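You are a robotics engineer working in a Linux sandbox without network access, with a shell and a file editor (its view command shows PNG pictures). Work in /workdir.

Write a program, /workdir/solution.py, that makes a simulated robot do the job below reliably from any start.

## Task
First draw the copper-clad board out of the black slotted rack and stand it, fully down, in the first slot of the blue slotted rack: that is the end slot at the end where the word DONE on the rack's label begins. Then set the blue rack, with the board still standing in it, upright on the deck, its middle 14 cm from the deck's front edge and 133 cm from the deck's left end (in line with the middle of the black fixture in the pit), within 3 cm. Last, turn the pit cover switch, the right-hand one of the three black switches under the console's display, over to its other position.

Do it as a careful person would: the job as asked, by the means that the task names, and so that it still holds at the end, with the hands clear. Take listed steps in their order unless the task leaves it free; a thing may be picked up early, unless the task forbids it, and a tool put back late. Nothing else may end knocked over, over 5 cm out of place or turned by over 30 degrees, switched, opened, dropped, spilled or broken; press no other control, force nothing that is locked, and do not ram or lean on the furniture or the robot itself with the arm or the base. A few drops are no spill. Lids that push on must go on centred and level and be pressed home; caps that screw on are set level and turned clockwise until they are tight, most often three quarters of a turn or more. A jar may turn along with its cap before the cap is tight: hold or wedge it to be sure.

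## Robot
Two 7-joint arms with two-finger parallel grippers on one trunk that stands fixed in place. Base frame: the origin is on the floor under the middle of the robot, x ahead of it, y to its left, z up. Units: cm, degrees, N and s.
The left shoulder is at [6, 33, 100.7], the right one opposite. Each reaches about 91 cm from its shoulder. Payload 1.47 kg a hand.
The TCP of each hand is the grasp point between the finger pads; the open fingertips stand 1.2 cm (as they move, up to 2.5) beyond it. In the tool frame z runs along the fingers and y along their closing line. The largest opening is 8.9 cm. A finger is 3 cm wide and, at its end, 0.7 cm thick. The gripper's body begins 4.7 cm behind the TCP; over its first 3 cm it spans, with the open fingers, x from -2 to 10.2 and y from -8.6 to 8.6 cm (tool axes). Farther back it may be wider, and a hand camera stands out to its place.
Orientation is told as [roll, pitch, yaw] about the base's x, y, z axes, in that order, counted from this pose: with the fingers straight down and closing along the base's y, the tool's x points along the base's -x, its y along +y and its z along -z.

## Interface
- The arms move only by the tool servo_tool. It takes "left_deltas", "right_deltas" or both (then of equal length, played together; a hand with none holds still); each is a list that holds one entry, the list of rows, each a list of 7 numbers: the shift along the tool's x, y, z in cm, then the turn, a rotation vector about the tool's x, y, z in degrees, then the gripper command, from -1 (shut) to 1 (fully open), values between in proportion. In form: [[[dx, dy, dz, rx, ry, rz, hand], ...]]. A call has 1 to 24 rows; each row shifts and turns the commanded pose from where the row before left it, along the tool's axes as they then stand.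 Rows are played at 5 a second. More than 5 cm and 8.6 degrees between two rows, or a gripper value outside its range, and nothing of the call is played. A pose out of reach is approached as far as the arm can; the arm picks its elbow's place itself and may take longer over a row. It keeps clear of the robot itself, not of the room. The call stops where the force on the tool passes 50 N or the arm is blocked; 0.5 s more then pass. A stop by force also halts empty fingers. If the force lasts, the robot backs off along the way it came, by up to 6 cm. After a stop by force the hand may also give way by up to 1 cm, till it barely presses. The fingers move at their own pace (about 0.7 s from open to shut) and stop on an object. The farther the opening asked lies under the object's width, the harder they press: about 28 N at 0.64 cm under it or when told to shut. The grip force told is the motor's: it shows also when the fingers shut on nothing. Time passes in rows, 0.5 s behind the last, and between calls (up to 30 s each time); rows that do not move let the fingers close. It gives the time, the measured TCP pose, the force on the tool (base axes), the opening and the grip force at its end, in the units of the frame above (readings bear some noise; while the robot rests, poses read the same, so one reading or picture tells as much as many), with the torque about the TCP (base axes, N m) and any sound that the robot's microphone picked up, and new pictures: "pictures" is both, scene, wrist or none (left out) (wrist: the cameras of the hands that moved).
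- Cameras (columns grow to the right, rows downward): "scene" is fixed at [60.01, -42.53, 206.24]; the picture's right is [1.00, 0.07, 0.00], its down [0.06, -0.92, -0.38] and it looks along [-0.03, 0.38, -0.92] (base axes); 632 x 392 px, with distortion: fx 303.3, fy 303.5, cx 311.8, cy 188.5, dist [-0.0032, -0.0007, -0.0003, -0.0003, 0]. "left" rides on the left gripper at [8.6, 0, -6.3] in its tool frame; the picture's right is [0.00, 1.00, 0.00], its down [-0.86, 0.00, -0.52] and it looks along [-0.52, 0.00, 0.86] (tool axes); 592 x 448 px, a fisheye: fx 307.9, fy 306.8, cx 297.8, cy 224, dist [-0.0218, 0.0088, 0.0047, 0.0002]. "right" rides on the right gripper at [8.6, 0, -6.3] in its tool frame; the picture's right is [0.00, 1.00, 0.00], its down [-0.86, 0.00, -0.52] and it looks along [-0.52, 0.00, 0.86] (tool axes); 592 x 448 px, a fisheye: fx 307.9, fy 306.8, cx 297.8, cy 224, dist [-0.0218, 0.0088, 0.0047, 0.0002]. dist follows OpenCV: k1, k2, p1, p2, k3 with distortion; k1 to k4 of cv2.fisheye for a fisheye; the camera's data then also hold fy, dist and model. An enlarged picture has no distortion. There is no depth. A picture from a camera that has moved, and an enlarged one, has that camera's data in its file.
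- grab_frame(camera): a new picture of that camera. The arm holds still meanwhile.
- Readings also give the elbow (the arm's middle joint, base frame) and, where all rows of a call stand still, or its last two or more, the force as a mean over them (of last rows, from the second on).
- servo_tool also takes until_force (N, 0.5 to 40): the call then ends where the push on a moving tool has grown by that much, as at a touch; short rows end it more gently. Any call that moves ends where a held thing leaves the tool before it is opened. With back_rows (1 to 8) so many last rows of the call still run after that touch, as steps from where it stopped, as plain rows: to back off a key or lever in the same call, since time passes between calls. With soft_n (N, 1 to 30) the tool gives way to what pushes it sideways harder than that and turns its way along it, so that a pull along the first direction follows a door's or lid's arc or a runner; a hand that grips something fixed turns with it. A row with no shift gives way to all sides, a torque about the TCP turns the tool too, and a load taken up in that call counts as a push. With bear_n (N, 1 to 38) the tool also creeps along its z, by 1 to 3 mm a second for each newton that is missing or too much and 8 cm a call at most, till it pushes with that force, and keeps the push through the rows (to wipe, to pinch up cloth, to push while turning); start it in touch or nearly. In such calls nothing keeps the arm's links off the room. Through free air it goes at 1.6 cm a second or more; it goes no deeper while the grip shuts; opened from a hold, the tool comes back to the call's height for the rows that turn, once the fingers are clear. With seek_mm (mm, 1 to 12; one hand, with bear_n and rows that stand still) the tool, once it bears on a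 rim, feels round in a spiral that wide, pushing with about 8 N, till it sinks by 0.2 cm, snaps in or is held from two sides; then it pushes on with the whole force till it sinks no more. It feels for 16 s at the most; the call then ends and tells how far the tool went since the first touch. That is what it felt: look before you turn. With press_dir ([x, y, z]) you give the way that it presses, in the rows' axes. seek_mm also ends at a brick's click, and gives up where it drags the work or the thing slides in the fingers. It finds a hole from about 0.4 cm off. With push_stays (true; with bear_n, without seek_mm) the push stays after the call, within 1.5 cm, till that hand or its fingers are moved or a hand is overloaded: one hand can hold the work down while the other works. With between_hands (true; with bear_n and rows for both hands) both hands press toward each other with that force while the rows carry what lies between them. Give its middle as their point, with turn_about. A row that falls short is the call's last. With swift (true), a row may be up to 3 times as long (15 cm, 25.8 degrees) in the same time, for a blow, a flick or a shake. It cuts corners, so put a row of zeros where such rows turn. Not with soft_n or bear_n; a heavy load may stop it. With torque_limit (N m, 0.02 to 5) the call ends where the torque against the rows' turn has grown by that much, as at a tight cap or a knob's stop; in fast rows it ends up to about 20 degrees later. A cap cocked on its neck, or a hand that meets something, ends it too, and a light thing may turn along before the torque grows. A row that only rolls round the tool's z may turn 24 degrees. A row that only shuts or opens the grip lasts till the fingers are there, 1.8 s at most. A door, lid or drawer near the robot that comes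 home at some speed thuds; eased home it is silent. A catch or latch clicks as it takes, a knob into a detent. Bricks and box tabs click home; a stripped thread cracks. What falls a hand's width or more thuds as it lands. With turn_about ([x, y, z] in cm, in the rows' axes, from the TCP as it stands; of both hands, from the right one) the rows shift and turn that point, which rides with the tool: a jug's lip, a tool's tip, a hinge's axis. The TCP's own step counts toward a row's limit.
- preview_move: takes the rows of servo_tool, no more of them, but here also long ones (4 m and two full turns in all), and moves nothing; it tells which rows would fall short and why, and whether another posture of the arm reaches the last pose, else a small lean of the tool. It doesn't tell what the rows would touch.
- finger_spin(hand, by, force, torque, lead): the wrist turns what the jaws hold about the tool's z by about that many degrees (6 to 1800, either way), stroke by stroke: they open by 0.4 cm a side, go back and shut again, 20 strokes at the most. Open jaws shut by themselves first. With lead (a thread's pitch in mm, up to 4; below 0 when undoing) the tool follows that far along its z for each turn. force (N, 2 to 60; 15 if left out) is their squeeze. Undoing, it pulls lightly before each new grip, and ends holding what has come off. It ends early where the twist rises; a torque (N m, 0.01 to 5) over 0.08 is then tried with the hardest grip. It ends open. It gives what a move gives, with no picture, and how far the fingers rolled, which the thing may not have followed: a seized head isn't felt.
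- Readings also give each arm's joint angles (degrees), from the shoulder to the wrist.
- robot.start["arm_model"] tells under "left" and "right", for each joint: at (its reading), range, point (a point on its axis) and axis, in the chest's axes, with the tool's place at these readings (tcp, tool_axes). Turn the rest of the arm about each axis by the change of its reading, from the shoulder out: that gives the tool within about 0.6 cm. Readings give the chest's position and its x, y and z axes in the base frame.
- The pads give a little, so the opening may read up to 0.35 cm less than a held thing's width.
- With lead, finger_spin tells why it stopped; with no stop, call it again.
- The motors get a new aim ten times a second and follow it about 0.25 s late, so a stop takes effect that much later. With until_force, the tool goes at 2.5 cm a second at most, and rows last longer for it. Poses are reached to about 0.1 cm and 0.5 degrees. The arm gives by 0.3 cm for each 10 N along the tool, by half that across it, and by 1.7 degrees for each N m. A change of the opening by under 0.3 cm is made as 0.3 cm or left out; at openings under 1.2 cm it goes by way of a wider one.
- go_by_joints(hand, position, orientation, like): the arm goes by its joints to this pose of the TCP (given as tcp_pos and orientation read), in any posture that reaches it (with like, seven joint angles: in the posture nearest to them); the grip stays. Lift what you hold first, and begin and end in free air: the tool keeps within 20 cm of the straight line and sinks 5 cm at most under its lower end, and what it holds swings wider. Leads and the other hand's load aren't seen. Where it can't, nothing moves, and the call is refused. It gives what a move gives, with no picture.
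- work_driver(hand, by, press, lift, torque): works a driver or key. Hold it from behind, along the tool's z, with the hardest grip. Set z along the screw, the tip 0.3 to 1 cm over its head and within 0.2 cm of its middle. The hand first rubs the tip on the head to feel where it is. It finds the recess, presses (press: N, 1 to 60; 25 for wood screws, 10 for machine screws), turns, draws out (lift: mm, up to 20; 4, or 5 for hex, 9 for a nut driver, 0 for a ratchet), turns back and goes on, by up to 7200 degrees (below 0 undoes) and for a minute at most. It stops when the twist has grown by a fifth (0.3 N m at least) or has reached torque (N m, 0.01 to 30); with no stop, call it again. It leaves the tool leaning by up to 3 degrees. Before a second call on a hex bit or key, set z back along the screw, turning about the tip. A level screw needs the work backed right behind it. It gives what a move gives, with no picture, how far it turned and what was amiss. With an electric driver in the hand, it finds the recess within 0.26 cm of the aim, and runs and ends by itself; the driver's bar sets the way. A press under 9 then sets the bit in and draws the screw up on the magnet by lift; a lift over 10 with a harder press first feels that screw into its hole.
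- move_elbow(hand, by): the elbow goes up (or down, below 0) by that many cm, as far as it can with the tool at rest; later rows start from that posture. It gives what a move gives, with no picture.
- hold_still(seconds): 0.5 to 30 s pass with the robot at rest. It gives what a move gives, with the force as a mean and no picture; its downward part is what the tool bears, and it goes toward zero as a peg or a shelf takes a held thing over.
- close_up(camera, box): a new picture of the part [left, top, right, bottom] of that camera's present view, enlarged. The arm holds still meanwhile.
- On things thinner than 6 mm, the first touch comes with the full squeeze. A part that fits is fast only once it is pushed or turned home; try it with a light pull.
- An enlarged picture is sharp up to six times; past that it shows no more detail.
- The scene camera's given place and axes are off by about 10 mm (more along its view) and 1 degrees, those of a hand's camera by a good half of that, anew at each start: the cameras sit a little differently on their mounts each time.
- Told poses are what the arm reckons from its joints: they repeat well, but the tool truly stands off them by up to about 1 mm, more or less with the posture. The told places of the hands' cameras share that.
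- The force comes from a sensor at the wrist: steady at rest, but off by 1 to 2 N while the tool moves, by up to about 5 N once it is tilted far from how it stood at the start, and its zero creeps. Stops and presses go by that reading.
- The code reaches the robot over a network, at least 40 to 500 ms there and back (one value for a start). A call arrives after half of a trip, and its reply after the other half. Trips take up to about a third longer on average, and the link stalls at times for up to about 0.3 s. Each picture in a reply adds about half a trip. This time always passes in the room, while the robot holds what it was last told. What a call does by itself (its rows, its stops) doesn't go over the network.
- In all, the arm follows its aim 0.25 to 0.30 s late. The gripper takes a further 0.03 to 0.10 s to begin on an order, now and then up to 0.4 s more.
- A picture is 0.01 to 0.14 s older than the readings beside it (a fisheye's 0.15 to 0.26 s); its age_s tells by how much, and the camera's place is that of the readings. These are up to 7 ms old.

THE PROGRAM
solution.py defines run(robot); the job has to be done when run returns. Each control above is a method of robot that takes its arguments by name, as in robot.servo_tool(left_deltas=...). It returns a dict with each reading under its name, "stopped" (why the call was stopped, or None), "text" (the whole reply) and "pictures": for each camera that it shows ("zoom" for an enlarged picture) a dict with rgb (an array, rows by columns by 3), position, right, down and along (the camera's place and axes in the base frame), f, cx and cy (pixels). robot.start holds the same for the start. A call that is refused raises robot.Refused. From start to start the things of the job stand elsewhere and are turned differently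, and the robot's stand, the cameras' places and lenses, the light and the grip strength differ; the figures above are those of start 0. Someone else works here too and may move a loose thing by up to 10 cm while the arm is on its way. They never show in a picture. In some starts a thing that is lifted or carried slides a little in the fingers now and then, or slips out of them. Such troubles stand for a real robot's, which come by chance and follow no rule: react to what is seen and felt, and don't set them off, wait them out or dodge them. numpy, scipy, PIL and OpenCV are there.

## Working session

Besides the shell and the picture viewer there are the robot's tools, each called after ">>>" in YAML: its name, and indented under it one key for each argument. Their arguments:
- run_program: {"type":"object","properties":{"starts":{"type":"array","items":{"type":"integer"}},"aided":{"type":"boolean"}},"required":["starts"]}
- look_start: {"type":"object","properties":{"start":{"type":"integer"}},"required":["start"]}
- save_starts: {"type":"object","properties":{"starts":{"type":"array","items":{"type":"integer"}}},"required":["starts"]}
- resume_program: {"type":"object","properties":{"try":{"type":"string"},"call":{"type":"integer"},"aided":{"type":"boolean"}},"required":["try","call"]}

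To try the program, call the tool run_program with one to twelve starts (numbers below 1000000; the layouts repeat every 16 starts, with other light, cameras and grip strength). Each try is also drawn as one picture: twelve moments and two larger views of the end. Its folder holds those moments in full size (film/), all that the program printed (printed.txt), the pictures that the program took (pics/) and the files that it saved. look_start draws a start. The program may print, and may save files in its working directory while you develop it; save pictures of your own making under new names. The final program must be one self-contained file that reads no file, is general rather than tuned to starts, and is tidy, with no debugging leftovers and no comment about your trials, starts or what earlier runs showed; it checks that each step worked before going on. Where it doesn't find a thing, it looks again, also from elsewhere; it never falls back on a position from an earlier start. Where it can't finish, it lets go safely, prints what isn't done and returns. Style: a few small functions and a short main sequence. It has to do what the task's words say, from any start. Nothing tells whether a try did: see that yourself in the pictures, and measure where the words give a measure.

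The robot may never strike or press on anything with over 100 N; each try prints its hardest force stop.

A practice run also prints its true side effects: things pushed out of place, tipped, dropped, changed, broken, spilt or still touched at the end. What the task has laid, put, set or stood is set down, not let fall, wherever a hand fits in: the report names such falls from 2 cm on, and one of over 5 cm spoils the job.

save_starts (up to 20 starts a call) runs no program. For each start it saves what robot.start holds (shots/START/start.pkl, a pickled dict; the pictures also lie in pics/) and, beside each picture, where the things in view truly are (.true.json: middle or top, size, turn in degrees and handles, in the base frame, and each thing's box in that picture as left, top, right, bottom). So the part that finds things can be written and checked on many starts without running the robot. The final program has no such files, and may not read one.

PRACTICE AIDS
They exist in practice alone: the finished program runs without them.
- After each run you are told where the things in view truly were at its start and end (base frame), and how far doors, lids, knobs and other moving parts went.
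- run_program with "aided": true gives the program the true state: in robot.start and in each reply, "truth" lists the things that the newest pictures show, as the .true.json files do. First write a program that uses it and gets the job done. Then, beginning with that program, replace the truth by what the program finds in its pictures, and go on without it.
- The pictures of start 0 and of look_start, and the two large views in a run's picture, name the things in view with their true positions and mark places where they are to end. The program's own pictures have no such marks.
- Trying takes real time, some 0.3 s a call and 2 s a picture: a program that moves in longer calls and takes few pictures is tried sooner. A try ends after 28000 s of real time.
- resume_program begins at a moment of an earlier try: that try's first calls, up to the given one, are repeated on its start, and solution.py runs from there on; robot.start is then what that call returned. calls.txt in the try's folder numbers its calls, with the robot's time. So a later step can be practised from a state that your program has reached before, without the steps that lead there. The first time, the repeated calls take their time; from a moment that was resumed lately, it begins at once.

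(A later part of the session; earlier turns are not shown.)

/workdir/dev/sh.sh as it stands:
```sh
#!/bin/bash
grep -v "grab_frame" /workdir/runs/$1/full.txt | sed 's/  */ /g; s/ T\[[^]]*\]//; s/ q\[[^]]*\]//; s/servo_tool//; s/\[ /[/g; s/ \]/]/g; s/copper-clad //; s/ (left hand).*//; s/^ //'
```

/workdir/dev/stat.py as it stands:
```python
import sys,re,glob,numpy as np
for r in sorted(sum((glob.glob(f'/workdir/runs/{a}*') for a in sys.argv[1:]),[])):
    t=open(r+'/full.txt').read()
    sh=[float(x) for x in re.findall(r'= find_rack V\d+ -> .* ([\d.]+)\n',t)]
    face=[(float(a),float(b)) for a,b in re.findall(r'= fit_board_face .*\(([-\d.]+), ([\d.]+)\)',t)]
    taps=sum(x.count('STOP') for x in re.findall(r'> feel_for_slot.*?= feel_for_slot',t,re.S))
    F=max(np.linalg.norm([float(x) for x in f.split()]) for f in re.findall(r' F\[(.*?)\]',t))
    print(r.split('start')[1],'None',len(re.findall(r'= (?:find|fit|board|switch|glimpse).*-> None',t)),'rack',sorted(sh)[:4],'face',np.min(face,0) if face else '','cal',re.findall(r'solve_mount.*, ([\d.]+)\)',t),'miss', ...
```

>>> run_program:
  starts: [208,209,210,211,212,213,214,215,216,217,218,219]

```text
start 208: the program ran to its end; ended at 204 s after 102 calls; force stops 0; side effects: none; picture: runs/013_start208/film.png
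truly, at the start (base frame, cm): copper-clad board middle [65.0, 23.6, 93.7], turned -90.0 degrees; first slot of the done rack top [60.5, 0.2, 86.7], turned -90.0 degrees; done rack middle [60.5, -7.3, 89.0], turned -90.0 degrees; front deck top [55.0, -30.0, 86.0], turned -90.0 degrees; first cover switch middle [90.7, 5.0, 105.0], turned to 0.0 degrees (shut 0.0, open 60.0); waiting rack middle [65.0, 16.0, 89.0], turned -90.0 degrees; first supply cupboard latch middle [44.3, -5.0, 79.1], turned to 0.0 degrees (shut 0.0, open 90.0)
truly, at the end (base frame, cm): copper-clad board middle [56.0, -25.2, 93.7], turned -90.0 degrees; first slot of the done rack top [55.9, -25.3, 86.7], turned -90.0 degrees; done rack middle [56.0, -32.8, 89.0], turned -90.0 degrees; front deck top [55.0, -30.0, 86.0], turned -90.0 degrees; first cover switch middle [90.7, 5.0, 105.0], turned to 60.0 degrees (shut 0.0, open 60.0); first stop button middle [90.0, 4.5, 95.2], slid to 0.0 (shut 0.0, open 0.5); first vacuum switch middle [90.7, 15.0, 105.0], turned to 0.0 degrees (shut 0.0, open 60.0); first reset button middle [91.2, 11.0, 95.2], slid to -0.0 (shut 0.0, open 0.4); first start button middle [91.2, 17.0, 95.2], slid to -0.0 (shut 0.0, open 0.4); waiting rack middle [65.0, 15.9, 89.0], turned -90.0 degrees; first pattern switch middle [90.7, 25.0, 105.0], turned to 0.0 degrees (shut 0.0, open 60.0); first mains switch middle [90.7, 25.0, 95.2], turned to 90.0 degrees (shut 0.0, open 90.0); first pit shutter middle [82.0, -29.6, 85.7], slid to 19.98 (shut 20.0, open 0.0); first hood door middle [95.0, -32.6, 105.5], turned to 0.0 degrees (shut 0.0, open 110.0); first chuck fixture middle [82.2, -33.3, 77.8], slid to 0.0 (shut 0.0, open 32.3)
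truly, parts that move: first cover switch turns from 0 (shut) to 60 (open) degrees: 0 at the start, 0 to 60 on the way, 60 at the end; first supply cupboard latch turns from 0 (shut) to 90 (open) degrees: 0 at the start, 0 to 0 on the way, 0 at the end; first filter cupboard latch turns from 0 (shut) to 90 (open) degrees: 0 at the start, 0 to 0 on the way, 0 at the end; first stop button slides from 0 (shut) to 5 (open) mm: 0 at the start, 0 to 0 on the way, 0 at the end; first vacuum switch turns from 0 (shut) to 60 (open) degrees: 0 at the start, 0 to 0 on the way, 0 at the end; first reset button slides from 0 (shut) to 4 (open) mm: -0 at the start, -0 to -0 on the way, -0 at the end; first start button slides from 0 (shut) to 4 (open) mm: -0 at the start, -0 to -0 on the way, -0 at the end; first pattern switch turns from 0 (shut) to 60 (open) degrees: 0 at the start, 0 to 0 on the way, 0 at the end
The job is done.
{'n': 102, 'solve_mount': 2, 'take_board': 1, 'line_up': 1, 'draw_up': 1, 'carry_rack': 1, 'read_switch': 2} 36

start 209: the program ran to its end; ended at 216 s after 101 calls; force stops 0; side effects: none; picture: runs/013_start209/film.png
truly, at the start (base frame, cm): copper-clad board middle [60.0, 23.6, 93.7], turned -90.0 degrees; first slot of the done rack top [56.2, -3.9, 86.7], turned -90.0 degrees; done rack middle [56.2, -11.4, 89.0], turned -90.0 degrees; front deck top [50.0, -30.0, 86.0], turned -90.0 degrees; first cover switch middle [85.7, 5.0, 105.0], turned to 0.0 degrees (shut 0.0, open 60.0); waiting rack middle [60.0, 16.0, 89.0], turned -90.0 degrees; first supply cupboard latch middle [39.3, -5.0, 79.1], turned to 0.0 degrees (shut 0.0, open 90.0)
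truly, at the end (base frame, cm): copper-clad board middle [50.4, -25.3, 93.7], turned -90.0 degrees; first slot of the done rack top [50.3, -25.5, 86.7], turned -90.0 degrees; done rack middle [50.3, -33.0, 89.0], turned -90.0 degrees; front deck top [50.0, -30.0, 86.0], turned -90.0 degrees; first cover switch middle [85.7, 5.0, 105.0], turned to 60.0 degrees (shut 0.0, open 60.0); first stop button middle [85.0, 4.5, 95.2], slid to 0.0 (shut 0.0, open 0.5); first vacuum switch middle [85.7, 15.0, 105.0], turned to 0.0 degrees (shut 0.0, open 60.0); first reset button middle [86.2, 11.0, 95.2], slid to -0.0 (shut 0.0, open 0.4); first start button middle [86.2, 17.0, 95.2], slid to -0.0 (shut 0.0, open 0.4); waiting rack middle [60.0, 15.8, 89.0], turned -90.0 degrees; first pattern switch middle [85.7, 25.0, 105.0], turned to 0.0 degrees (shut 0.0, open 60.0); first mains switch middle [85.7, 25.0, 95.2], turned to 90.0 degrees (shut 0.0, open 90.0); first pit shutter middle [77.0, -29.6, 85.7], slid to 19.98 (shut 20.0, open 0.0); first hood door middle [90.0, -32.6, 105.5], turned to 0.0 degrees (shut 0.0, open 110.0); first chuck fixture middle [77.2, -33.3, 77.8], slid to 0.0 (shut 0.0, open 32.3)
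truly, parts that move: first cover switch turns from 0 (shut) to 60 (open) degrees: 0 at the start, 0 to 60 on the way, 60 at the end; first supply cupboard latch turns from 0 (shut) to 90 (open) degrees: 0 at the start, 0 to 0 on the way, 0 at the end; first filter cupboard latch turns from 0 (shut) to 90 (open) degrees: 0 at the start, 0 to 0 on the way, 0 at the end; first stop button slides from 0 (shut) to 5 (open) mm: 0 at the start, 0 to 0 on the way, 0 at the end; first vacuum switch turns from 0 (shut) to 60 (open) degrees: 0 at the start, 0 to 0 on the way, 0 at the end; first reset button slides from 0 (shut) to 4 (open) mm: -0 at the start, -0 to -0 on the way, -0 at the end; first start button slides from 0 (shut) to 4 (open) mm: -0 at the start, -0 to -0 on the way, -0 at the end; first pattern switch turns from 0 (shut) to 60 (open) degrees: 0 at the start, 0 to 0 on the way, 0 at the end
The job is done.
{'n': 101, 'solve_mount': 2, 'take_board': 1, 'line_up': 1, 'draw_up': 1, 'carry_rack': 1, 'read_switch': 2} 34

start 210: the program ran to its end; ended at 201 s after 101 calls; force stops 0; side effects: none; picture: runs/013_start210/film.png
truly, at the start (base frame, cm): copper-clad board middle [60.0, 23.6, 93.7], turned -90.0 degrees; first slot of the done rack top [57.6, -2.7, 86.7], turned -90.0 degrees; done rack middle [57.6, -10.2, 89.0], turned -90.0 degrees; front deck top [50.0, -30.0, 86.0], turned -90.0 degrees; first cover switch middle [85.7, 5.0, 105.0], turned to 0.0 degrees (shut 0.0, open 60.0); first supply cupboard latch middle [39.3, -5.0, 79.1], turned to 0.0 degrees (shut 0.0, open 90.0); waiting rack middle [60.0, 16.0, 89.0], turned -90.0 degrees
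truly, at the end (base frame, cm): copper-clad board middle [50.5, -25.7, 93.7], turned -90.0 degrees; first slot of the done rack top [50.4, -25.8, 86.7], turned -90.0 degrees; done rack middle [50.3, -33.3, 89.0], turned -90.0 degrees; front deck top [50.0, -30.0, 86.0], turned -90.0 degrees; first cover switch middle [85.7, 5.0, 105.0], turned to 59.7 degrees (shut 0.0, open 60.0); first stop button middle [85.0, 4.5, 95.2], slid to 0.0 (shut 0.0, open 0.5); first vacuum switch middle [85.7, 15.0, 105.0], turned to 0.0 degrees (shut 0.0, open 60.0); first reset button middle [86.2, 11.0, 95.2], slid to -0.0 (shut 0.0, open 0.4); first start button middle [86.2, 17.0, 95.2], slid to -0.0 (shut 0.0, open 0.4); waiting rack middle [60.0, 16.0, 89.0], turned -90.0 degrees; first pattern switch middle [85.7, 25.0, 105.0], turned to 0.0 degrees (shut 0.0, open 60.0); first mains switch middle [85.7, 25.0, 95.2], turned to 90.0 degrees (shut 0.0, open 90.0); first pit shutter middle [77.0, -29.6, 85.7], slid to 19.98 (shut 20.0, open 0.0); first hood door middle [90.0, -32.6, 105.5], turned to 0.0 degrees (shut 0.0, open 110.0); first chuck fixture middle [77.2, -33.3, 77.8], slid to 0.0 (shut 0.0, open 32.3)
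truly, parts that move: first cover switch turns from 0 (shut) to 60 (open) degrees: 0 at the start, 0 to 59.7 on the way, 59.7 at the end; first supply cupboard latch turns from 0 (shut) to 90 (open) degrees: 0 at the start, 0 to 0 on the way, 0 at the end; first filter cupboard latch turns from 0 (shut) to 90 (open) degrees: 0 at the start, 0 to 0 on the way, 0 at the end; first stop button slides from 0 (shut) to 5 (open) mm: 0 at the start, 0 to 0 on the way, 0 at the end; first vacuum switch turns from 0 (shut) to 60 (open) degrees: 0 at the start, 0 to 0 on the way, 0 at the end; first reset button slides from 0 (shut) to 4 (open) mm: -0 at the start, -0 to -0 on the way, -0 at the end; first start button slides from 0 (shut) to 4 (open) mm: -0 at the start, -0 to -0 on the way, -0 at the end; first pattern switch turns from 0 (shut) to 60 (open) degrees: 0 at the start, 0 to 0 on the way, 0 at the end
The job is done.
{'n': 101, 'solve_mount': 2, 'take_board': 1, 'line_up': 1, 'draw_up': 1, 'carry_rack': 1, 'read_switch': 2} 34

start 211: the program ran to its end; ended at 215 s after 99 calls; force stops 0; side effects: none; picture: runs/013_start211/film.png
truly, at the start (base frame, cm): copper-clad board middle [60.0, 23.6, 93.7], turned -90.0 degrees; first slot of the done rack top [58.4, 1.2, 86.7], turned -90.0 degrees; done rack middle [58.4, -6.3, 89.0], turned -90.0 degrees; front deck top [50.0, -30.0, 86.0], turned -90.0 degrees; first cover switch middle [85.7, 5.0, 105.0], turned to 0.0 degrees (shut 0.0, open 60.0); waiting rack middle [60.0, 16.0, 89.0], turned -90.0 degrees; first supply cupboard latch middle [39.3, -5.0, 79.1], turned to 0.0 degrees (shut 0.0, open 90.0)
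truly, at the end (base frame, cm): copper-clad board middle [50.4, -25.5, 93.7], turned 90.0 degrees; first slot of the done rack top [50.4, -25.4, 86.7], turned -90.0 degrees; done rack middle [50.3, -32.9, 89.0], turned -90.0 degrees; front deck top [50.0, -30.0, 86.0], turned -90.0 degrees; first cover switch middle [85.7, 5.0, 105.0], turned to 60.0 degrees (shut 0.0, open 60.0); first stop button middle [85.0, 4.5, 95.2], slid to 0.0 (shut 0.0, open 0.5); first vacuum switch middle [85.7, 15.0, 105.0], turned to 0.0 degrees (shut 0.0, open 60.0); first reset button middle [86.2, 11.0, 95.2], slid to -0.0 (shut 0.0, open 0.4); first start button middle [86.2, 17.0, 95.2], slid to -0.0 (shut 0.0, open 0.4); waiting rack middle [60.0, 16.0, 89.0], turned -90.0 degrees; first pattern switch middle [85.7, 25.0, 105.0], turned to 0.0 degrees (shut 0.0, open 60.0); first mains switch middle [85.7, 25.0, 95.2], turned to 90.0 degrees (shut 0.0, open 90.0); first pit shutter middle [77.0, -29.6, 85.7], slid to 19.98 (shut 20.0, open 0.0); first hood door middle [90.0, -32.6, 105.5], turned to 0.0 degrees (shut 0.0, open 110.0); first chuck fixture middle [77.2, -33.3, 77.8], slid to 0.0 (shut 0.0, open 32.3)
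truly, parts that move: first cover switch turns from 0 (shut) to 60 (open) degrees: 0 at the start, 0 to 60 on the way, 60 at the end; first supply cupboard latch turns from 0 (shut) to 90 (open) degrees: 0 at the start, 0 to 0 on the way, 0 at the end; first filter cupboard latch turns from 0 (shut) to 90 (open) degrees: 0 at the start, 0 to 0 on the way, 0 at the end; first vacuum switch turns from 0 (shut) to 60 (open) degrees: 0 at the start, 0 to 0 on the way, 0 at the end; first stop button slides from 0 (shut) to 5 (open) mm: 0 at the start, 0 to 0 on the way, 0 at the end; first reset button slides from 0 (shut) to 4 (open) mm: -0 at the start, -0 to -0 on the way, -0 at the end; first start button slides from 0 (shut) to 4 (open) mm: -0 at the start, -0 to -0 on the way, -0 at the end; first pattern switch turns from 0 (shut) to 60 (open) degrees: 0 at the start, 0 to 0 on the way, 0 at the end
The job is done.
{'n': 99, 'solve_mount': 2, 'take_board': 1, 'line_up': 1, 'draw_up': 1, 'carry_rack': 1, 'read_switch': 2} 34

start 212: the program ran to its end; ended at 312 s after 137 calls; force stops 0; side effects: none; picture: runs/013_start212/film.png
truly, at the start (base frame, cm): copper-clad board middle [60.0, 18.6, 93.7], turned -90.0 degrees; first slot of the done rack top [55.2, -5.7, 86.7], turned -90.0 degrees; done rack middle [55.2, -13.2, 89.0], turned -90.0 degrees; front deck top [50.0, -35.0, 86.0], turned -90.0 degrees; first cover switch middle [85.7, 0.0, 105.0], turned to 0.0 degrees (shut 0.0, open 60.0); waiting rack middle [60.0, 11.0, 89.0], turned -90.0 degrees
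truly, at the end (base frame, cm): copper-clad board middle [50.8, -30.4, 93.7], turned 90.0 degrees; first slot of the done rack top [51.0, -30.3, 86.7], turned -90.0 degrees; done rack middle [51.0, -37.8, 89.0], turned -90.0 degrees; front deck top [50.0, -35.0, 86.0], turned -90.0 degrees; first cover switch middle [85.7, 0.0, 105.0], turned to 59.8 degrees (shut 0.0, open 60.0); first stop button middle [85.0, -0.5, 95.2], slid to 0.0 (shut 0.0, open 0.5); first vacuum switch middle [85.7, 10.0, 105.0], turned to 0.0 degrees (shut 0.0, open 60.0); first reset button middle [86.2, 6.0, 95.2], slid to -0.0 (shut 0.0, open 0.4); first start button middle [86.2, 12.0, 95.2], slid to -0.0 (shut 0.0, open 0.4); waiting rack middle [60.0, 11.0, 89.0], turned -90.0 degrees; first pattern switch middle [85.7, 20.0, 105.0], turned to 0.0 degrees (shut 0.0, open 60.0); first mains switch middle [85.7, 20.0, 95.2], turned to 90.0 degrees (shut 0.0, open 90.0); first pit shutter middle [77.0, -34.6, 85.7], slid to 19.98 (shut 20.0, open 0.0); first hood door middle [90.0, -37.6, 105.5], turned to 0.0 degrees (shut 0.0, open 110.0); first chuck fixture middle [77.2, -38.3, 77.8], slid to 0.0 (shut 0.0, open 32.3)
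truly, parts that move: first cover switch turns from 0 (shut) to 60 (open) degrees: 0 at the start, 0 to 59.8 on the way, 59.8 at the end; first filter cupboard latch turns from 0 (shut) to 90 (open) degrees: 0 at the start, 0 to 0 on the way, 0 at the end; first supply cupboard latch turns from 0 (shut) to 90 (open) degrees: 0 at the start, 0 to 0 on the way, 0 at the end; first vacuum switch turns from 0 (shut) to 60 (open) degrees: 0 at the start, 0 to 0 on the way, 0 at the end; first stop button slides from 0 (shut) to 5 (open) mm: 0 at the start, 0 to 0 on the way, 0 at the end; first reset button slides from 0 (shut) to 4 (open) mm: -0 at the start, -0 to -0 on the way, -0 at the end; first start button slides from 0 (shut) to 4 (open) mm: -0 at the start, -0 to -0 on the way, -0 at the end; first pattern switch turns from 0 (shut) to 60 (open) degrees: 0 at the start, 0 to 0 on the way, 0 at the end
The job is done.
{'n': 137, 'solve_mount': 2, 'take_board': 1, 'line_up': 2, 'draw_up': 2, 'carry_rack': 1, 'read_switch': 2} 38

start 213: the program ran to its end; ended at 163 s after 83 calls; force stops 0; side effects: none; picture: runs/013_start213/film.png
truly, at the start (base frame, cm): copper-clad board middle [55.0, 23.6, 93.7], turned -90.0 degrees; first slot of the done rack top [53.4, 1.1, 86.7], turned -90.0 degrees; done rack middle [53.4, -6.4, 89.0], turned -90.0 degrees; front deck top [45.0, -30.0, 86.0], turned -90.0 degrees; first cover switch middle [80.7, 5.0, 105.0], turned to 0.0 degrees (shut 0.0, open 60.0)
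truly, at the end (base frame, cm): copper-clad board middle [53.4, 1.2, 93.7], turned -90.0 degrees; first slot of the done rack top [53.4, 1.1, 86.7], turned -90.0 degrees; done rack middle [53.4, -6.4, 89.0], turned -90.0 degrees; front deck top [45.0, -30.0, 86.0], turned -90.0 degrees; first cover switch middle [80.7, 5.0, 105.0], turned to 0.0 degrees (shut 0.0, open 60.0); waiting rack middle [55.0, 16.0, 89.0], turned -90.0 degrees; first vacuum switch middle [80.7, 15.0, 105.0], turned to 0.0 degrees (shut 0.0, open 60.0); first pattern switch middle [80.7, 25.0, 105.0], turned to 0.0 degrees (shut 0.0, open 60.0); first start button middle [81.2, 17.0, 95.2], slid to -0.0 (shut 0.0, open 0.4); first mains switch middle [80.7, 25.0, 95.2], turned to 90.0 degrees (shut 0.0, open 90.0); first reset button middle [81.2, 11.0, 95.2], slid to -0.0 (shut 0.0, open 0.4); first stop button middle [80.0, 4.5, 95.2], slid to 0.0 (shut 0.0, open 0.5); first hood door middle [85.0, -32.6, 105.5], turned to 0.0 degrees (shut 0.0, open 110.0); first chuck fixture middle [72.2, -33.3, 77.8], slid to 0.0 (shut 0.0, open 32.3); first pit shutter middle [72.0, -49.6, 85.7], slid to 0.0 (shut 20.0, open 0.0)
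truly, parts that move: first cover switch turns from 0 (shut) to 60 (open) degrees: 0 at the start, 0 to 0 on the way, 0 at the end; first filter cupboard latch turns from 0 (shut) to 90 (open) degrees: 0 at the start, 0 to 0 on the way, 0 at the end; first vacuum switch turns from 0 (shut) to 60 (open) degrees: 0 at the start, 0 to 0 on the way, 0 at the end; first pattern switch turns from 0 (shut) to 60 (open) degrees: 0 at the start, 0 to 0 on the way, 0 at the end; first stop button slides from 0 (shut) to 5 (open) mm: 0 at the start, 0 to 0 on the way, 0 at the end; first supply cupboard latch turns from 0 (shut) to 90 (open) degrees: 0 at the start, 0 to 0 on the way, 0 at the end; first reset button slides from 0 (shut) to 4 (open) mm: -0 at the start, -0 to -0 on the way, -0 at the end; first start button slides from 0 (shut) to 4 (open) mm: -0 at the start, -0 to -0 on the way, -0 at the end
Not done: stand the board in the blue rack, place the blue rack, turn the pit cover switch (no board shows in the black rack).
{'n': 83, 'solve_mount': 2, 'take_board': 1, 'line_up': 1, 'draw_up': 1, 'carry_rack': None, 'read_switch': None} 32

start 214: the program ran to its end; ended at 213 s after 104 calls; force stops 0; side effects: none; picture: runs/013_start214/film.png
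truly, at the start (base frame, cm): copper-clad board middle [60.0, 23.6, 93.7], turned -90.0 degrees; first slot of the done rack top [57.1, -1.5, 86.7], turned -90.0 degrees; done rack middle [57.1, -9.0, 89.0], turned -90.0 degrees; front deck top [50.0, -30.0, 86.0], turned -90.0 degrees; first cover switch middle [85.7, 5.0, 105.0], turned to 0.0 degrees (shut 0.0, open 60.0)
truly, at the end (base frame, cm): copper-clad board middle [51.0, -25.4, 93.7], turned -90.0 degrees; first slot of the done rack top [51.0, -25.5, 86.7], turned -90.0 degrees; done rack middle [51.1, -33.0, 89.0], turned -90.0 degrees; front deck top [50.0, -30.0, 86.0], turned -90.0 degrees; first cover switch middle [85.7, 5.0, 105.0], turned to 60.0 degrees (shut 0.0, open 60.0); first stop button middle [85.0, 4.5, 95.2], slid to 0.0 (shut 0.0, open 0.5); first vacuum switch middle [85.7, 15.0, 105.0], turned to 0.0 degrees (shut 0.0, open 60.0); first reset button middle [86.2, 11.0, 95.2], slid to -0.0 (shut 0.0, open 0.4); first start button middle [86.2, 17.0, 95.2], slid to -0.0 (shut 0.0, open 0.4); waiting rack middle [60.0, 16.0, 89.0], turned -90.0 degrees; first pattern switch middle [85.7, 25.0, 105.0], turned to 0.0 degrees (shut 0.0, open 60.0); first mains switch middle [85.7, 25.0, 95.2], turned to 90.0 degrees (shut 0.0, open 90.0); first pit shutter middle [77.0, -29.6, 85.7], slid to 19.98 (shut 20.0, open 0.0); first hood door middle [90.0, -32.6, 105.5], turned to 0.0 degrees (shut 0.0, open 110.0); first chuck fixture middle [77.2, -33.3, 77.8], slid to 0.0 (shut 0.0, open 32.3)
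truly, parts that move: first cover switch turns from 0 (shut) to 60 (open) degrees: 0 at the start, 0 to 60 on the way, 60 at the end; first filter cupboard latch turns from 0 (shut) to 90 (open) degrees: 0 at the start, 0 to 0 on the way, 0 at the end; first supply cupboard latch turns from 0 (shut) to 90 (open) degrees: 0 at the start, 0 to 0 on the way, 0 at the end; first stop button slides from 0 (shut) to 5 (open) mm: 0 at the start, 0 to 0 on the way, 0 at the end; first vacuum switch turns from 0 (shut) to 60 (open) degrees: 0 at the start, 0 to 0 on the way, 0 at the end; first reset button slides from 0 (shut) to 4 (open) mm: -0 at the start, -0 to -0 on the way, -0 at the end; first start button slides from 0 (shut) to 4 (open) mm: -0 at the start, -0 to -0 on the way, -0 at the end; first chuck fixture slides from 0 (shut) to 323 (open) mm: 0 at the start, 0 to 0 on the way, 0 at the end
The job is done.
{'n': 104, 'solve_mount': 2, 'take_board': 1, 'line_up': 1, 'draw_up': 1, 'carry_rack': 1, 'read_switch': 2} 35

start 215: the program ran to its end; ended at 209 s after 104 calls; force stops 0; side effects: none; picture: runs/013_start215/film.png
truly, at the start (base frame, cm): copper-clad board middle [60.0, 28.6, 93.7], turned -90.0 degrees; first slot of the done rack top [57.8, 6.1, 86.7], turned -90.0 degrees; done rack middle [57.8, -1.4, 89.0], turned -90.0 degrees; front deck top [50.0, -25.0, 86.0], turned -90.0 degrees; first cover switch middle [85.7, 10.0, 105.0], turned to 0.0 degrees (shut 0.0, open 60.0); first supply cupboard latch middle [39.3, 0.0, 79.1], turned to 0.0 degrees (shut 0.0, open 90.0); waiting rack middle [60.0, 21.0, 89.0], turned -90.0 degrees
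truly, at the end (base frame, cm): copper-clad board middle [50.7, -20.6, 93.7], turned 90.0 degrees; first slot of the done rack top [50.6, -20.4, 86.7], turned -90.0 degrees; done rack middle [50.6, -27.9, 89.0], turned -90.0 degrees; front deck top [50.0, -25.0, 86.0], turned -90.0 degrees; first cover switch middle [85.7, 10.0, 105.0], turned to 60.0 degrees (shut 0.0, open 60.0); first stop button middle [85.0, 9.5, 95.2], slid to 0.0 (shut 0.0, open 0.5); first vacuum switch middle [85.7, 20.0, 105.0], turned to 0.0 degrees (shut 0.0, open 60.0); first reset button middle [86.2, 16.0, 95.2], slid to -0.0 (shut 0.0, open 0.4); first start button middle [86.2, 22.0, 95.2], slid to -0.0 (shut 0.0, open 0.4); waiting rack middle [60.0, 21.0, 89.0], turned -90.0 degrees; first pattern switch middle [85.7, 30.0, 105.0], turned to 0.0 degrees (shut 0.0, open 60.0); first mains switch middle [85.7, 30.0, 95.2], turned to 90.0 degrees (shut 0.0, open 90.0); first pit shutter middle [77.0, -24.6, 85.7], slid to 19.98 (shut 20.0, open 0.0); first hood door middle [90.0, -27.6, 105.5], turned to 0.0 degrees (shut 0.0, open 110.0); first chuck fixture middle [77.2, -28.3, 77.8], slid to 0.0 (shut 0.0, open 32.3)
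truly, parts that move: first cover switch turns from 0 (shut) to 60 (open) degrees: 0 at the start, 0 to 60 on the way, 60 at the end; first supply cupboard latch turns from 0 (shut) to 90 (open) degrees: 0 at the start, 0 to 0 on the way, 0 at the end; first filter cupboard latch turns from 0 (shut) to 90 (open) degrees: 0 at the start, 0 to 0 on the way, 0 at the end; first stop button slides from 0 (shut) to 5 (open) mm: 0 at the start, 0 to 0 on the way, 0 at the end; first vacuum switch turns from 0 (shut) to 60 (open) degrees: 0 at the start, 0 to 0 on the way, 0 at the end; first reset button slides from 0 (shut) to 4 (open) mm: -0 at the start, -0 to -0 on the way, -0 at the end; first start button slides from 0 (shut) to 4 (open) mm: -0 at the start, -0 to -0 on the way, -0 at the end; first pattern switch turns from 0 (shut) to 60 (open) degrees: 0 at the start, 0 to 0 on the way, 0 at the end
The job is done.
{'n': 104, 'solve_mount': 2, 'take_board': 1, 'line_up': 1, 'draw_up': 1, 'carry_rack': 1, 'read_switch': 2} 34

start 216: the program ran to its end; ended at 205 s after 101 calls; force stops 0; side effects: none; picture: runs/013_start216/film.png
truly, at the start (base frame, cm): copper-clad board middle [55.0, 18.6, 93.7], turned -90.0 degrees; first slot of the done rack top [51.3, -3.0, 86.7], turned -90.0 degrees; done rack middle [51.3, -10.5, 89.0], turned -90.0 degrees; front deck top [45.0, -35.0, 86.0], turned -90.0 degrees; first cover switch middle [80.7, 0.0, 105.0], turned to 0.0 degrees (shut 0.0, open 60.0); waiting rack middle [55.0, 11.0, 89.0], turned -90.0 degrees
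truly, at the end (base frame, cm): copper-clad board middle [45.4, -30.6, 93.7], turned 90.0 degrees; first slot of the done rack top [45.4, -30.5, 86.7], turned -90.0 degrees; done rack middle [45.4, -38.0, 89.0], turned -90.0 degrees; front deck top [45.0, -35.0, 86.0], turned -90.0 degrees; first cover switch middle [80.7, 0.0, 105.0], turned to 59.9 degrees (shut 0.0, open 60.0); first stop button middle [80.0, -0.5, 95.2], slid to 0.0 (shut 0.0, open 0.5); first vacuum switch middle [80.7, 10.0, 105.0], turned to 0.0 degrees (shut 0.0, open 60.0); first reset button middle [81.2, 6.0, 95.2], slid to -0.0 (shut 0.0, open 0.4); first start button middle [81.2, 12.0, 95.2], slid to -0.0 (shut 0.0, open 0.4); waiting rack middle [55.0, 11.0, 89.0], turned -90.0 degrees; first pattern switch middle [80.7, 20.0, 105.0], turned to 0.0 degrees (shut 0.0, open 60.0); first mains switch middle [80.7, 20.0, 95.2], turned to 90.0 degrees (shut 0.0, open 90.0); first pit shutter middle [72.0, -34.6, 85.7], slid to 19.98 (shut 20.0, open 0.0); first hood door middle [85.0, -37.6, 105.5], turned to 0.0 degrees (shut 0.0, open 110.0); first chuck fixture middle [72.2, -38.3, 77.8], slid to 0.0 (shut 0.0, open 32.3)
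truly, parts that move: first cover switch turns from 0 (shut) to 60 (open) degrees: 0 at the start, 0 to 59.9 on the way, 59.9 at the end; first filter cupboard latch turns from 0 (shut) to 90 (open) degrees: 0 at the start, 0 to 0 on the way, 0 at the end; first pattern switch turns from 0 (shut) to 60 (open) degrees: 0 at the start, 0 to 0 on the way, 0 at the end; first vacuum switch turns from 0 (shut) to 60 (open) degrees: 0 at the start, 0 to 0 on the way, 0 at the end; first supply cupboard latch turns from 0 (shut) to 90 (open) degrees: 0 at the start, 0 to 0 on the way, 0 at the end; first stop button slides from 0 (shut) to 5 (open) mm: 0 at the start, 0 to 0 on the way, 0 at the end; first reset button slides from 0 (shut) to 4 (open) mm: -0 at the start, -0 to -0 on the way, -0 at the end; first start button slides from 0 (shut) to 4 (open) mm: -0 at the start, -0 to -0 on the way, -0 at the end
The job is done.
{'n': 101, 'solve_mount': 2, 'take_board': 1, 'line_up': 1, 'draw_up': 1, 'carry_rack': 1, 'read_switch': 2} 34

start 217: the program ran to its end; ended at 211 s after 105 calls; force stops 0; side effects: none; picture: runs/013_start217/film.png
truly, at the start (base frame, cm): copper-clad board middle [60.0, 23.6, 93.7], turned -90.0 degrees; first slot of the done rack top [55.4, -0.4, 86.7], turned -90.0 degrees; done rack middle [55.4, -7.9, 89.0], turned -90.0 degrees; front deck top [50.0, -30.0, 86.0], turned -90.0 degrees; first cover switch middle [85.7, 5.0, 105.0], turned to 0.0 degrees (shut 0.0, open 60.0); waiting rack middle [60.0, 16.0, 89.0], turned -90.0 degrees; first supply cupboard latch middle [39.3, -5.0, 79.1], turned to 0.0 degrees (shut 0.0, open 90.0)
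truly, at the end (base frame, cm): copper-clad board middle [51.1, -25.6, 93.7], turned 90.0 degrees; first slot of the done rack top [51.0, -25.5, 86.7], turned -90.0 degrees; done rack middle [51.0, -33.0, 89.0], turned -90.0 degrees; front deck top [50.0, -30.0, 86.0], turned -90.0 degrees; first cover switch middle [85.7, 5.0, 105.0], turned to 60.0 degrees (shut 0.0, open 60.0); first stop button middle [85.0, 4.5, 95.2], slid to 0.0 (shut 0.0, open 0.5); first vacuum switch middle [85.7, 15.0, 105.0], turned to 0.0 degrees (shut 0.0, open 60.0); first reset button middle [86.2, 11.0, 95.2], slid to -0.0 (shut 0.0, open 0.4); first start button middle [86.2, 17.0, 95.2], slid to -0.0 (shut 0.0, open 0.4); waiting rack middle [60.0, 16.0, 89.0], turned -90.0 degrees; first pattern switch middle [85.7, 25.0, 105.0], turned to 0.0 degrees (shut 0.0, open 60.0); first mains switch middle [85.7, 25.0, 95.2], turned to 90.0 degrees (shut 0.0, open 90.0); first pit shutter middle [77.0, -29.6, 85.7], slid to 19.98 (shut 20.0, open 0.0); first hood door middle [90.0, -32.6, 105.5], turned to 0.0 degrees (shut 0.0, open 110.0); first chuck fixture middle [77.2, -33.3, 77.8], slid to 0.0 (shut 0.0, open 32.3)
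truly, parts that move: first cover switch turns from 0 (shut) to 60 (open) degrees: 0 at the start, 0 to 60 on the way, 60 at the end; first supply cupboard latch turns from 0 (shut) to 90 (open) degrees: 0 at the start, 0 to 0 on the way, 0 at the end; first filter cupboard latch turns from 0 (shut) to 90 (open) degrees: 0 at the start, 0 to 0 on the way, 0 at the end; first stop button slides from 0 (shut) to 5 (open) mm: 0 at the start, 0 to 0 on the way, 0 at the end; first vacuum switch turns from 0 (shut) to 60 (open) degrees: 0 at the start, 0 to 0 on the way, 0 at the end; first reset button slides from 0 (shut) to 4 (open) mm: -0 at the start, -0 to -0 on the way, -0 at the end; first start button slides from 0 (shut) to 4 (open) mm: -0 at the start, -0 to -0 on the way, -0 at the end; first pattern switch turns from 0 (shut) to 60 (open) degrees: 0 at the start, 0 to 0 on the way, 0 at the end
The job is done.
{'n': 105, 'solve_mount': 2, 'take_board': 1, 'line_up': 1, 'draw_up': 1, 'carry_rack': 1, 'read_switch': 2} 34

start 218: the program ran to its end; ended at 223 s after 100 calls; force stops 0; side effects: none; picture: runs/013_start218/film.png
truly, at the start (base frame, cm): copper-clad board middle [60.0, 18.6, 93.7], turned -90.0 degrees; first slot of the done rack top [55.7, -12.2, 86.7], turned -90.0 degrees; done rack middle [55.7, -19.7, 89.0], turned -90.0 degrees; front deck top [50.0, -35.0, 86.0], turned -90.0 degrees; first cover switch middle [85.7, 0.0, 105.0], turned to 0.0 degrees (shut 0.0, open 60.0)
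truly, at the end (base frame, cm): copper-clad board middle [50.5, -30.5, 93.7], turned 90.0 degrees; first slot of the done rack top [50.6, -30.4, 86.7], turned -90.0 degrees; done rack middle [50.6, -37.9, 89.0], turned -90.0 degrees; front deck top [50.0, -35.0, 86.0], turned -90.0 degrees; first cover switch middle [85.7, 0.0, 105.0], turned to 60.0 degrees (shut 0.0, open 60.0); first stop button middle [85.0, -0.5, 95.2], slid to 0.0 (shut 0.0, open 0.5); first vacuum switch middle [85.7, 10.0, 105.0], turned to 0.0 degrees (shut 0.0, open 60.0); first reset button middle [86.2, 6.0, 95.2], slid to -0.0 (shut 0.0, open 0.4); first start button middle [86.2, 12.0, 95.2], slid to -0.0 (shut 0.0, open 0.4); waiting rack middle [60.0, 11.0, 89.0], turned -90.0 degrees; first pattern switch middle [85.7, 20.0, 105.0], turned to 0.0 degrees (shut 0.0, open 60.0); first mains switch middle [85.7, 20.0, 95.2], turned to 90.0 degrees (shut 0.0, open 90.0); first pit shutter middle [77.0, -34.6, 85.7], slid to 19.98 (shut 20.0, open 0.0); first hood door middle [90.1, -37.6, 105.5], turned to 0.0 degrees (shut 0.0, open 110.0); first chuck fixture middle [77.2, -38.3, 77.8], slid to 0.0 (shut 0.0, open 32.3)
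truly, parts that move: first cover switch turns from 0 (shut) to 60 (open) degrees: 0 at the start, 0 to 60 on the way, 60 at the end; first filter cupboard latch turns from 0 (shut) to 90 (open) degrees: 0 at the start, 0 to 0 on the way, 0 at the end; first supply cupboard latch turns from 0 (shut) to 90 (open) degrees: 0 at the start, 0 to 0 on the way, 0 at the end; first stop button slides from 0 (shut) to 5 (open) mm: 0 at the start, 0 to 0 on the way, 0 at the end; first vacuum switch turns from 0 (shut) to 60 (open) degrees: 0 at the start, 0 to 0 on the way, 0 at the end; first reset button slides from 0 (shut) to 4 (open) mm: -0 at the start, -0 to -0 on the way, -0 at the end; first chuck fixture slides from 0 (shut) to 323 (open) mm: 0 at the start, 0 to 0 on the way, 0 at the end; first hood door turns from 0 (shut) to 110 (open) degrees: 0 at the start, 0 to 0 on the way, 0 at the end
The job is done.
{'n': 100, 'solve_mount': 2, 'take_board': 1, 'line_up': 1, 'draw_up': 1, 'carry_rack': 1, 'read_switch': 2} 34

start 219: the program ran to its end; ended at 206 s after 101 calls; force stops 0; side effects: none; picture: runs/013_start219/film.png
truly, at the start (base frame, cm): copper-clad board middle [55.0, 18.6, 93.7], turned -90.0 degrees; first slot of the done rack top [52.7, -12.1, 86.7], turned -90.0 degrees; done rack middle [52.7, -19.6, 89.0], turned -90.0 degrees; front deck top [45.0, -35.0, 86.0], turned -90.0 degrees; first cover switch middle [80.7, 0.0, 105.0], turned to 0.0 degrees (shut 0.0, open 60.0); waiting rack middle [55.0, 11.0, 89.0], turned -90.0 degrees; first supply cupboard latch middle [34.3, -10.0, 79.1], turned to 0.0 degrees (shut 0.0, open 90.0)
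truly, at the end (base frame, cm): copper-clad board middle [42.2, -30.2, 93.7], turned -91.0 degrees; first slot of the done rack top [42.1, -30.3, 86.7], turned -91.0 degrees; done rack middle [41.9, -37.8, 89.0], turned -91.0 degrees; front deck top [45.0, -35.0, 86.0], turned -90.0 degrees; first cover switch middle [80.7, 0.0, 105.0], turned to 60.0 degrees (shut 0.0, open 60.0); first stop button middle [80.0, -0.5, 95.2], slid to 0.0 (shut 0.0, open 0.5); first vacuum switch middle [80.7, 10.0, 105.0], turned to 0.0 degrees (shut 0.0, open 60.0); first reset button middle [81.2, 6.0, 95.2], slid to -0.0 (shut 0.0, open 0.4); first start button middle [81.2, 12.0, 95.2], slid to -0.0 (shut 0.0, open 0.4); waiting rack middle [55.0, 11.0, 89.0], turned -90.0 degrees; first pattern switch middle [80.7, 20.0, 105.0], turned to 0.0 degrees (shut 0.0, open 60.0); first mains switch middle [80.7, 20.0, 95.2], turned to 90.0 degrees (shut 0.0, open 90.0); first pit shutter middle [72.0, -34.6, 85.7], slid to 19.98 (shut 20.0, open 0.0); first hood door middle [85.1, -37.6, 105.5], turned to 0.0 degrees (shut 0.0, open 110.0)
truly, parts that move: first cover switch turns from 0 (shut) to 60 (open) degrees: 0 at the start, 0 to 60 on the way, 60 at the end; first supply cupboard latch turns from 0 (shut) to 90 (open) degrees: 0 at the start, 0 to 0 on the way, 0 at the end; first filter cupboard latch turns from 0 (shut) to 90 (open) degrees: 0 at the start, 0 to 0 on the way, 0 at the end; first vacuum switch turns from 0 (shut) to 60 (open) degrees: 0 at the start, 0 to 0 on the way, 0 at the end; first pattern switch turns from 0 (shut) to 60 (open) degrees: 0 at the start, 0 to 0 on the way, 0 at the end; first stop button slides from 0 (shut) to 5 (open) mm: 0 at the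 start, 0 to 0 on the way, 0 at the end; first reset button slides from 0 (shut) to 4 (open) mm: -0 at the start, -0 to -0 on the way, -0 at the end; first hood door turns from 0 (shut) to 110 (open) degrees: 0 at the start, 0 to 0 on the way, 0 at the end
The job is done.
{'n': 101, 'solve_mount': 2, 'take_board': 1, 'line_up': 1, 'draw_up': 1, 'carry_rack': 1, 'read_switch': 2} 35
```

```bash
cd /workdir && python3 dev/stat.py 013; grep -h "find_front_edge\|find_deck_corner" runs/013*/full.txt | sed 's/  */ /g'; dev/sh.sh 013_start213 | sed -n '/> feel_for_slot/,/= board_stands/p' | cut -c1-150
```

```text
208 None 0 rack [0.792, 0.795, 0.945, 0.948] face [0.193 0.703] cal ['0.324', '0.292'] miss 0 stops 1 F7 reach 0
209 None 0 rack [0.768, 0.898, 0.911, 0.918] face [0.15 0.75] cal ['0.169', '0.307'] miss 0 stops 1 F8 reach 0
210 None 0 rack [0.779, 0.833, 0.924, 0.927] face [0.16 0.75] cal ['0.190', '0.254'] miss 0 stops 1 F7 reach 0
211 None 0 rack [0.773, 0.862, 0.918, 0.939] face [0.178 0.688] cal ['0.222', '0.324'] miss 0 stops 1 F7 reach 0
212 None 2 rack [0.651, 0.786, 0.799, 0.885] face [0.163 0.609] cal ['0.202', '0.294'] miss 7 stops 8 F7 reach 0
213 None 10 rack [0.757, 0.786, 0.797, 0.854] face [0.175 0.656] cal ['0.249', '0.275'] miss 0 stops 1 F2 reach 0
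214 None 2 rack [0.633, 0.784, 0.801, 0.91] face [0.168 0.75 ] cal ['0.239', '0.397'] miss 0 stops 1 F7 reach 0
215 None 0 rack [0.786, 0.856, 0.933, 0.956] face [0.178 0.609] cal ['0.305', '0.399'] miss 2 stops 3 F7 reach 0
216 None 0 rack [0.776, 0.864, 0.918, 0.944] face [0.187 0.781] cal ['0.272', '0.266'] miss 0 stops 1 F7 reach 0
217 None 0 rack [0.785, 0.911, 0.93, 0.934] face [0.167 0.609] cal ['0.191', '0.409'] miss 2 stops 3 F7 reach 0
218 None 0 rack [0.781, 0.927, 0.928, 0.931] face [0.17  0.688] cal ['0.205', '0.393'] miss 0 stops 2 F7 reach 0
219 None 1 rack [0.731, 0.78, 0.855, 0.924] face [0.16  0.781] cal ['0.237', '0.365'] miss 0 stops 1 F7 reach 0
 = find_front_edge -> P[41.7 0.22 86.03 0. 0. 0.3 ] 
 = find_deck_corner V8 -> P[41.18 99.89 86.03 0. 0. 0.3 ] (0.018, 0.030, 0.000)
 = find_front_edge -> P[36.4 -0.06 85.86 0. 0. -0.1 ] 
 = find_deck_corner V8 -> P[36.57 99.86 85.86 0. 0. -0.1 ] (0.030, 0.030, 0.000)
 = find_front_edge -> P[36.3 -0.06 85.78 0. 0. -0.1 ] 
 = find_deck_corner V8 -> P[ 36.47 100.02 85.78 0. 0. -0.1 ] (0.026, 0.030, 0.000)
 = find_front_edge -> P[36.4 -0.06 85.83 0. 0. -0.1 ] 
 = find_deck_corner V8 -> P[ 36.57 100.08 85.83 0. 0. -0.1 ] (0.030, 0.030, 0.000)
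 = find_front_edge -> P[36.7 0.19 85.85 0. 0. 0.3 ] 
 = find_deck_corner V9 -> P[36.2 95.07 85.85 0. 0. 0.3 ] (0.030, 0.028, 0.000)
 = find_front_edge -> P[31.6 -0. 85.92 0. 0. -0. ] 
 = find_deck_corner V8 -> P[ 31.6 100.05 85.92 0. 0. -0. ] (0.022, 0.030, 0.000)
 = find_front_edge -> P[36.6 0.19 85.93 0. 0. 0.3 ] 
 = find_deck_corner V9 -> P[ 36.08 100.01 85.93 0. 0. 0.3 ] (0.025, 0.030, 0.000)
 = find_front_edge -> P[36.5 -0. 85.94 0. 0. -0. ] 
 = find_deck_corner V8 -> P[ 36.5 105.14 85.94 0. 0. -0. ] (0.021, 0.030, 0.000)
 = find_front_edge -> P[31.3 -0. 85.99 0. 0. -0. ] 
 = find_deck_corner V8 -> P[31.3 95.11 85.99 0. 0. -0. ] (0.016, 0.017, 0.000)
 = find_front_edge -> P[36.7 0.19 85.97 0. 0. 0.3 ] 
 = find_deck_corner V8 -> P[ 36.18 100.04 85.97 0. 0. 0.3 ] (0.030, 0.030, 0.000)
 = find_front_edge -> P[36.5 0.06 85.87 0. 0. 0.1 ] 
 = find_deck_corner V8 -> P[36.33 95.08 85.87 0. 0. 0.1 ] (0.030, 0.030, 0.000)
 = find_front_edge -> P[28.99 -0.91 85.89 0. 0. -1.8 ] 
 = find_deck_corner V8 -> None (0.023, 0.000, 0.000)
 = find_front_edge -> P[28.89 -0.86 85.89 0. 0. -1.7 ] 
 = find_deck_corner V9 -> P[31.74 95.34 85.89 0. 0. -1.7 ] (0.011, 0.030, 0.000)
> feel_for_slot
#45  left t=98.9 [53.34 1.2 103.71] [0.4 25. -180.] F[0.7 -0.1 -0.7] w0.12 2.5
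#46  left t=100.2 [53.27 1.11 103.4] [-0.2 24.9 -179.6] F[0.8 0. -1.5] w0.12 
#47  left t=101.4 [53.38 1.15 103.38] [0.4 25. -179.9] F[0.3 0. -0.9] w0.12 
#48  left t=102.6 [53.31 1.11 103.43] [0.4 25. -179.9] F[0.3 0. -1.5] w0.12 
#49  left t=103.8 [53.38 1.25 103.41] [0.4 25. -179.9] F[0.3 0.1 -1.2] w0.12 
#50  left t=105.0 [53.28 1.22 103.37] [0.4 25. -179.9] F[0.4 0.1 -1.1] w0.12 
#51  left t=108.4 [53.27 1.2 101.95] [0.4 25. -179.9] F[0.2 0.2 -0.8] w0.12 2.5
= feel_for_slot -> True 
#52  left t=112.5 [53.37 1.14 97.7] [0.4 25. -179.9] F[0.3 0.1 0.3] w0.12 4 STOP stopped in row 18
= fit_board_edge V18 -> P[53.49 0.95 93.72 -0.36 -0.02 0.27] (1.000, [0. 0.])
= find_rack V18 -> P[53.5 -6.58 85.94 0. 0. 0.46] 0.967
> sight_board
#54  right t=115.8 [53.27 -18.63 112.92] [-0.1 -35.2 90.] F[0.6 0.6 -0.7] w8.88 
= fit_board_face V19 -> P[53.46 0.95 93.65 -0.36 -0.12 0.27] (0.175, 0.828)
= sight_board -> P[53.46 0.95 93.65 -0.36 -0.12 0.27] 
= is_seated -> True 
= insert_board -> P[53.5 -6.58 85.94 0. 0. 0.46] 
#56  left t=117.8 [53.37 1.14 97.7] [0.4 25. -179.9] F[0.6 0.4 0.4] w2.68 
#57  left t=119.4 [53.32 1.17 105.76] [0.4 25. -179.9] F[0.3 -0.1 0.] w2.68 
#58  left t=122.0 [49.28 23.43 117.97] [-0.1 25.2 -179.7] F[0.5 -0.4 0.] w8.88 
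> board_stands
#59  right t=123.2 [53.56 -18.92 112.72] [-0.1 -35.2 90.8] F[0.7 0.7 -0.7] w8.88 
> sight_board
#60  right t=124.5 [53.55 -18.92 112.73] [-0.1 -35.2 90.8] F[0.6 0.5 -0.6] w8.88 
= fit_board_face V20 -> P[53.57 0.92 94.06 0. 0.31 0.46] (0.215, 0.656)
= sight_board -> P[53.57 0.92 94.06 0. 0.31 0.46] 
= is_seated -> False 
= board_stands -> False 
```

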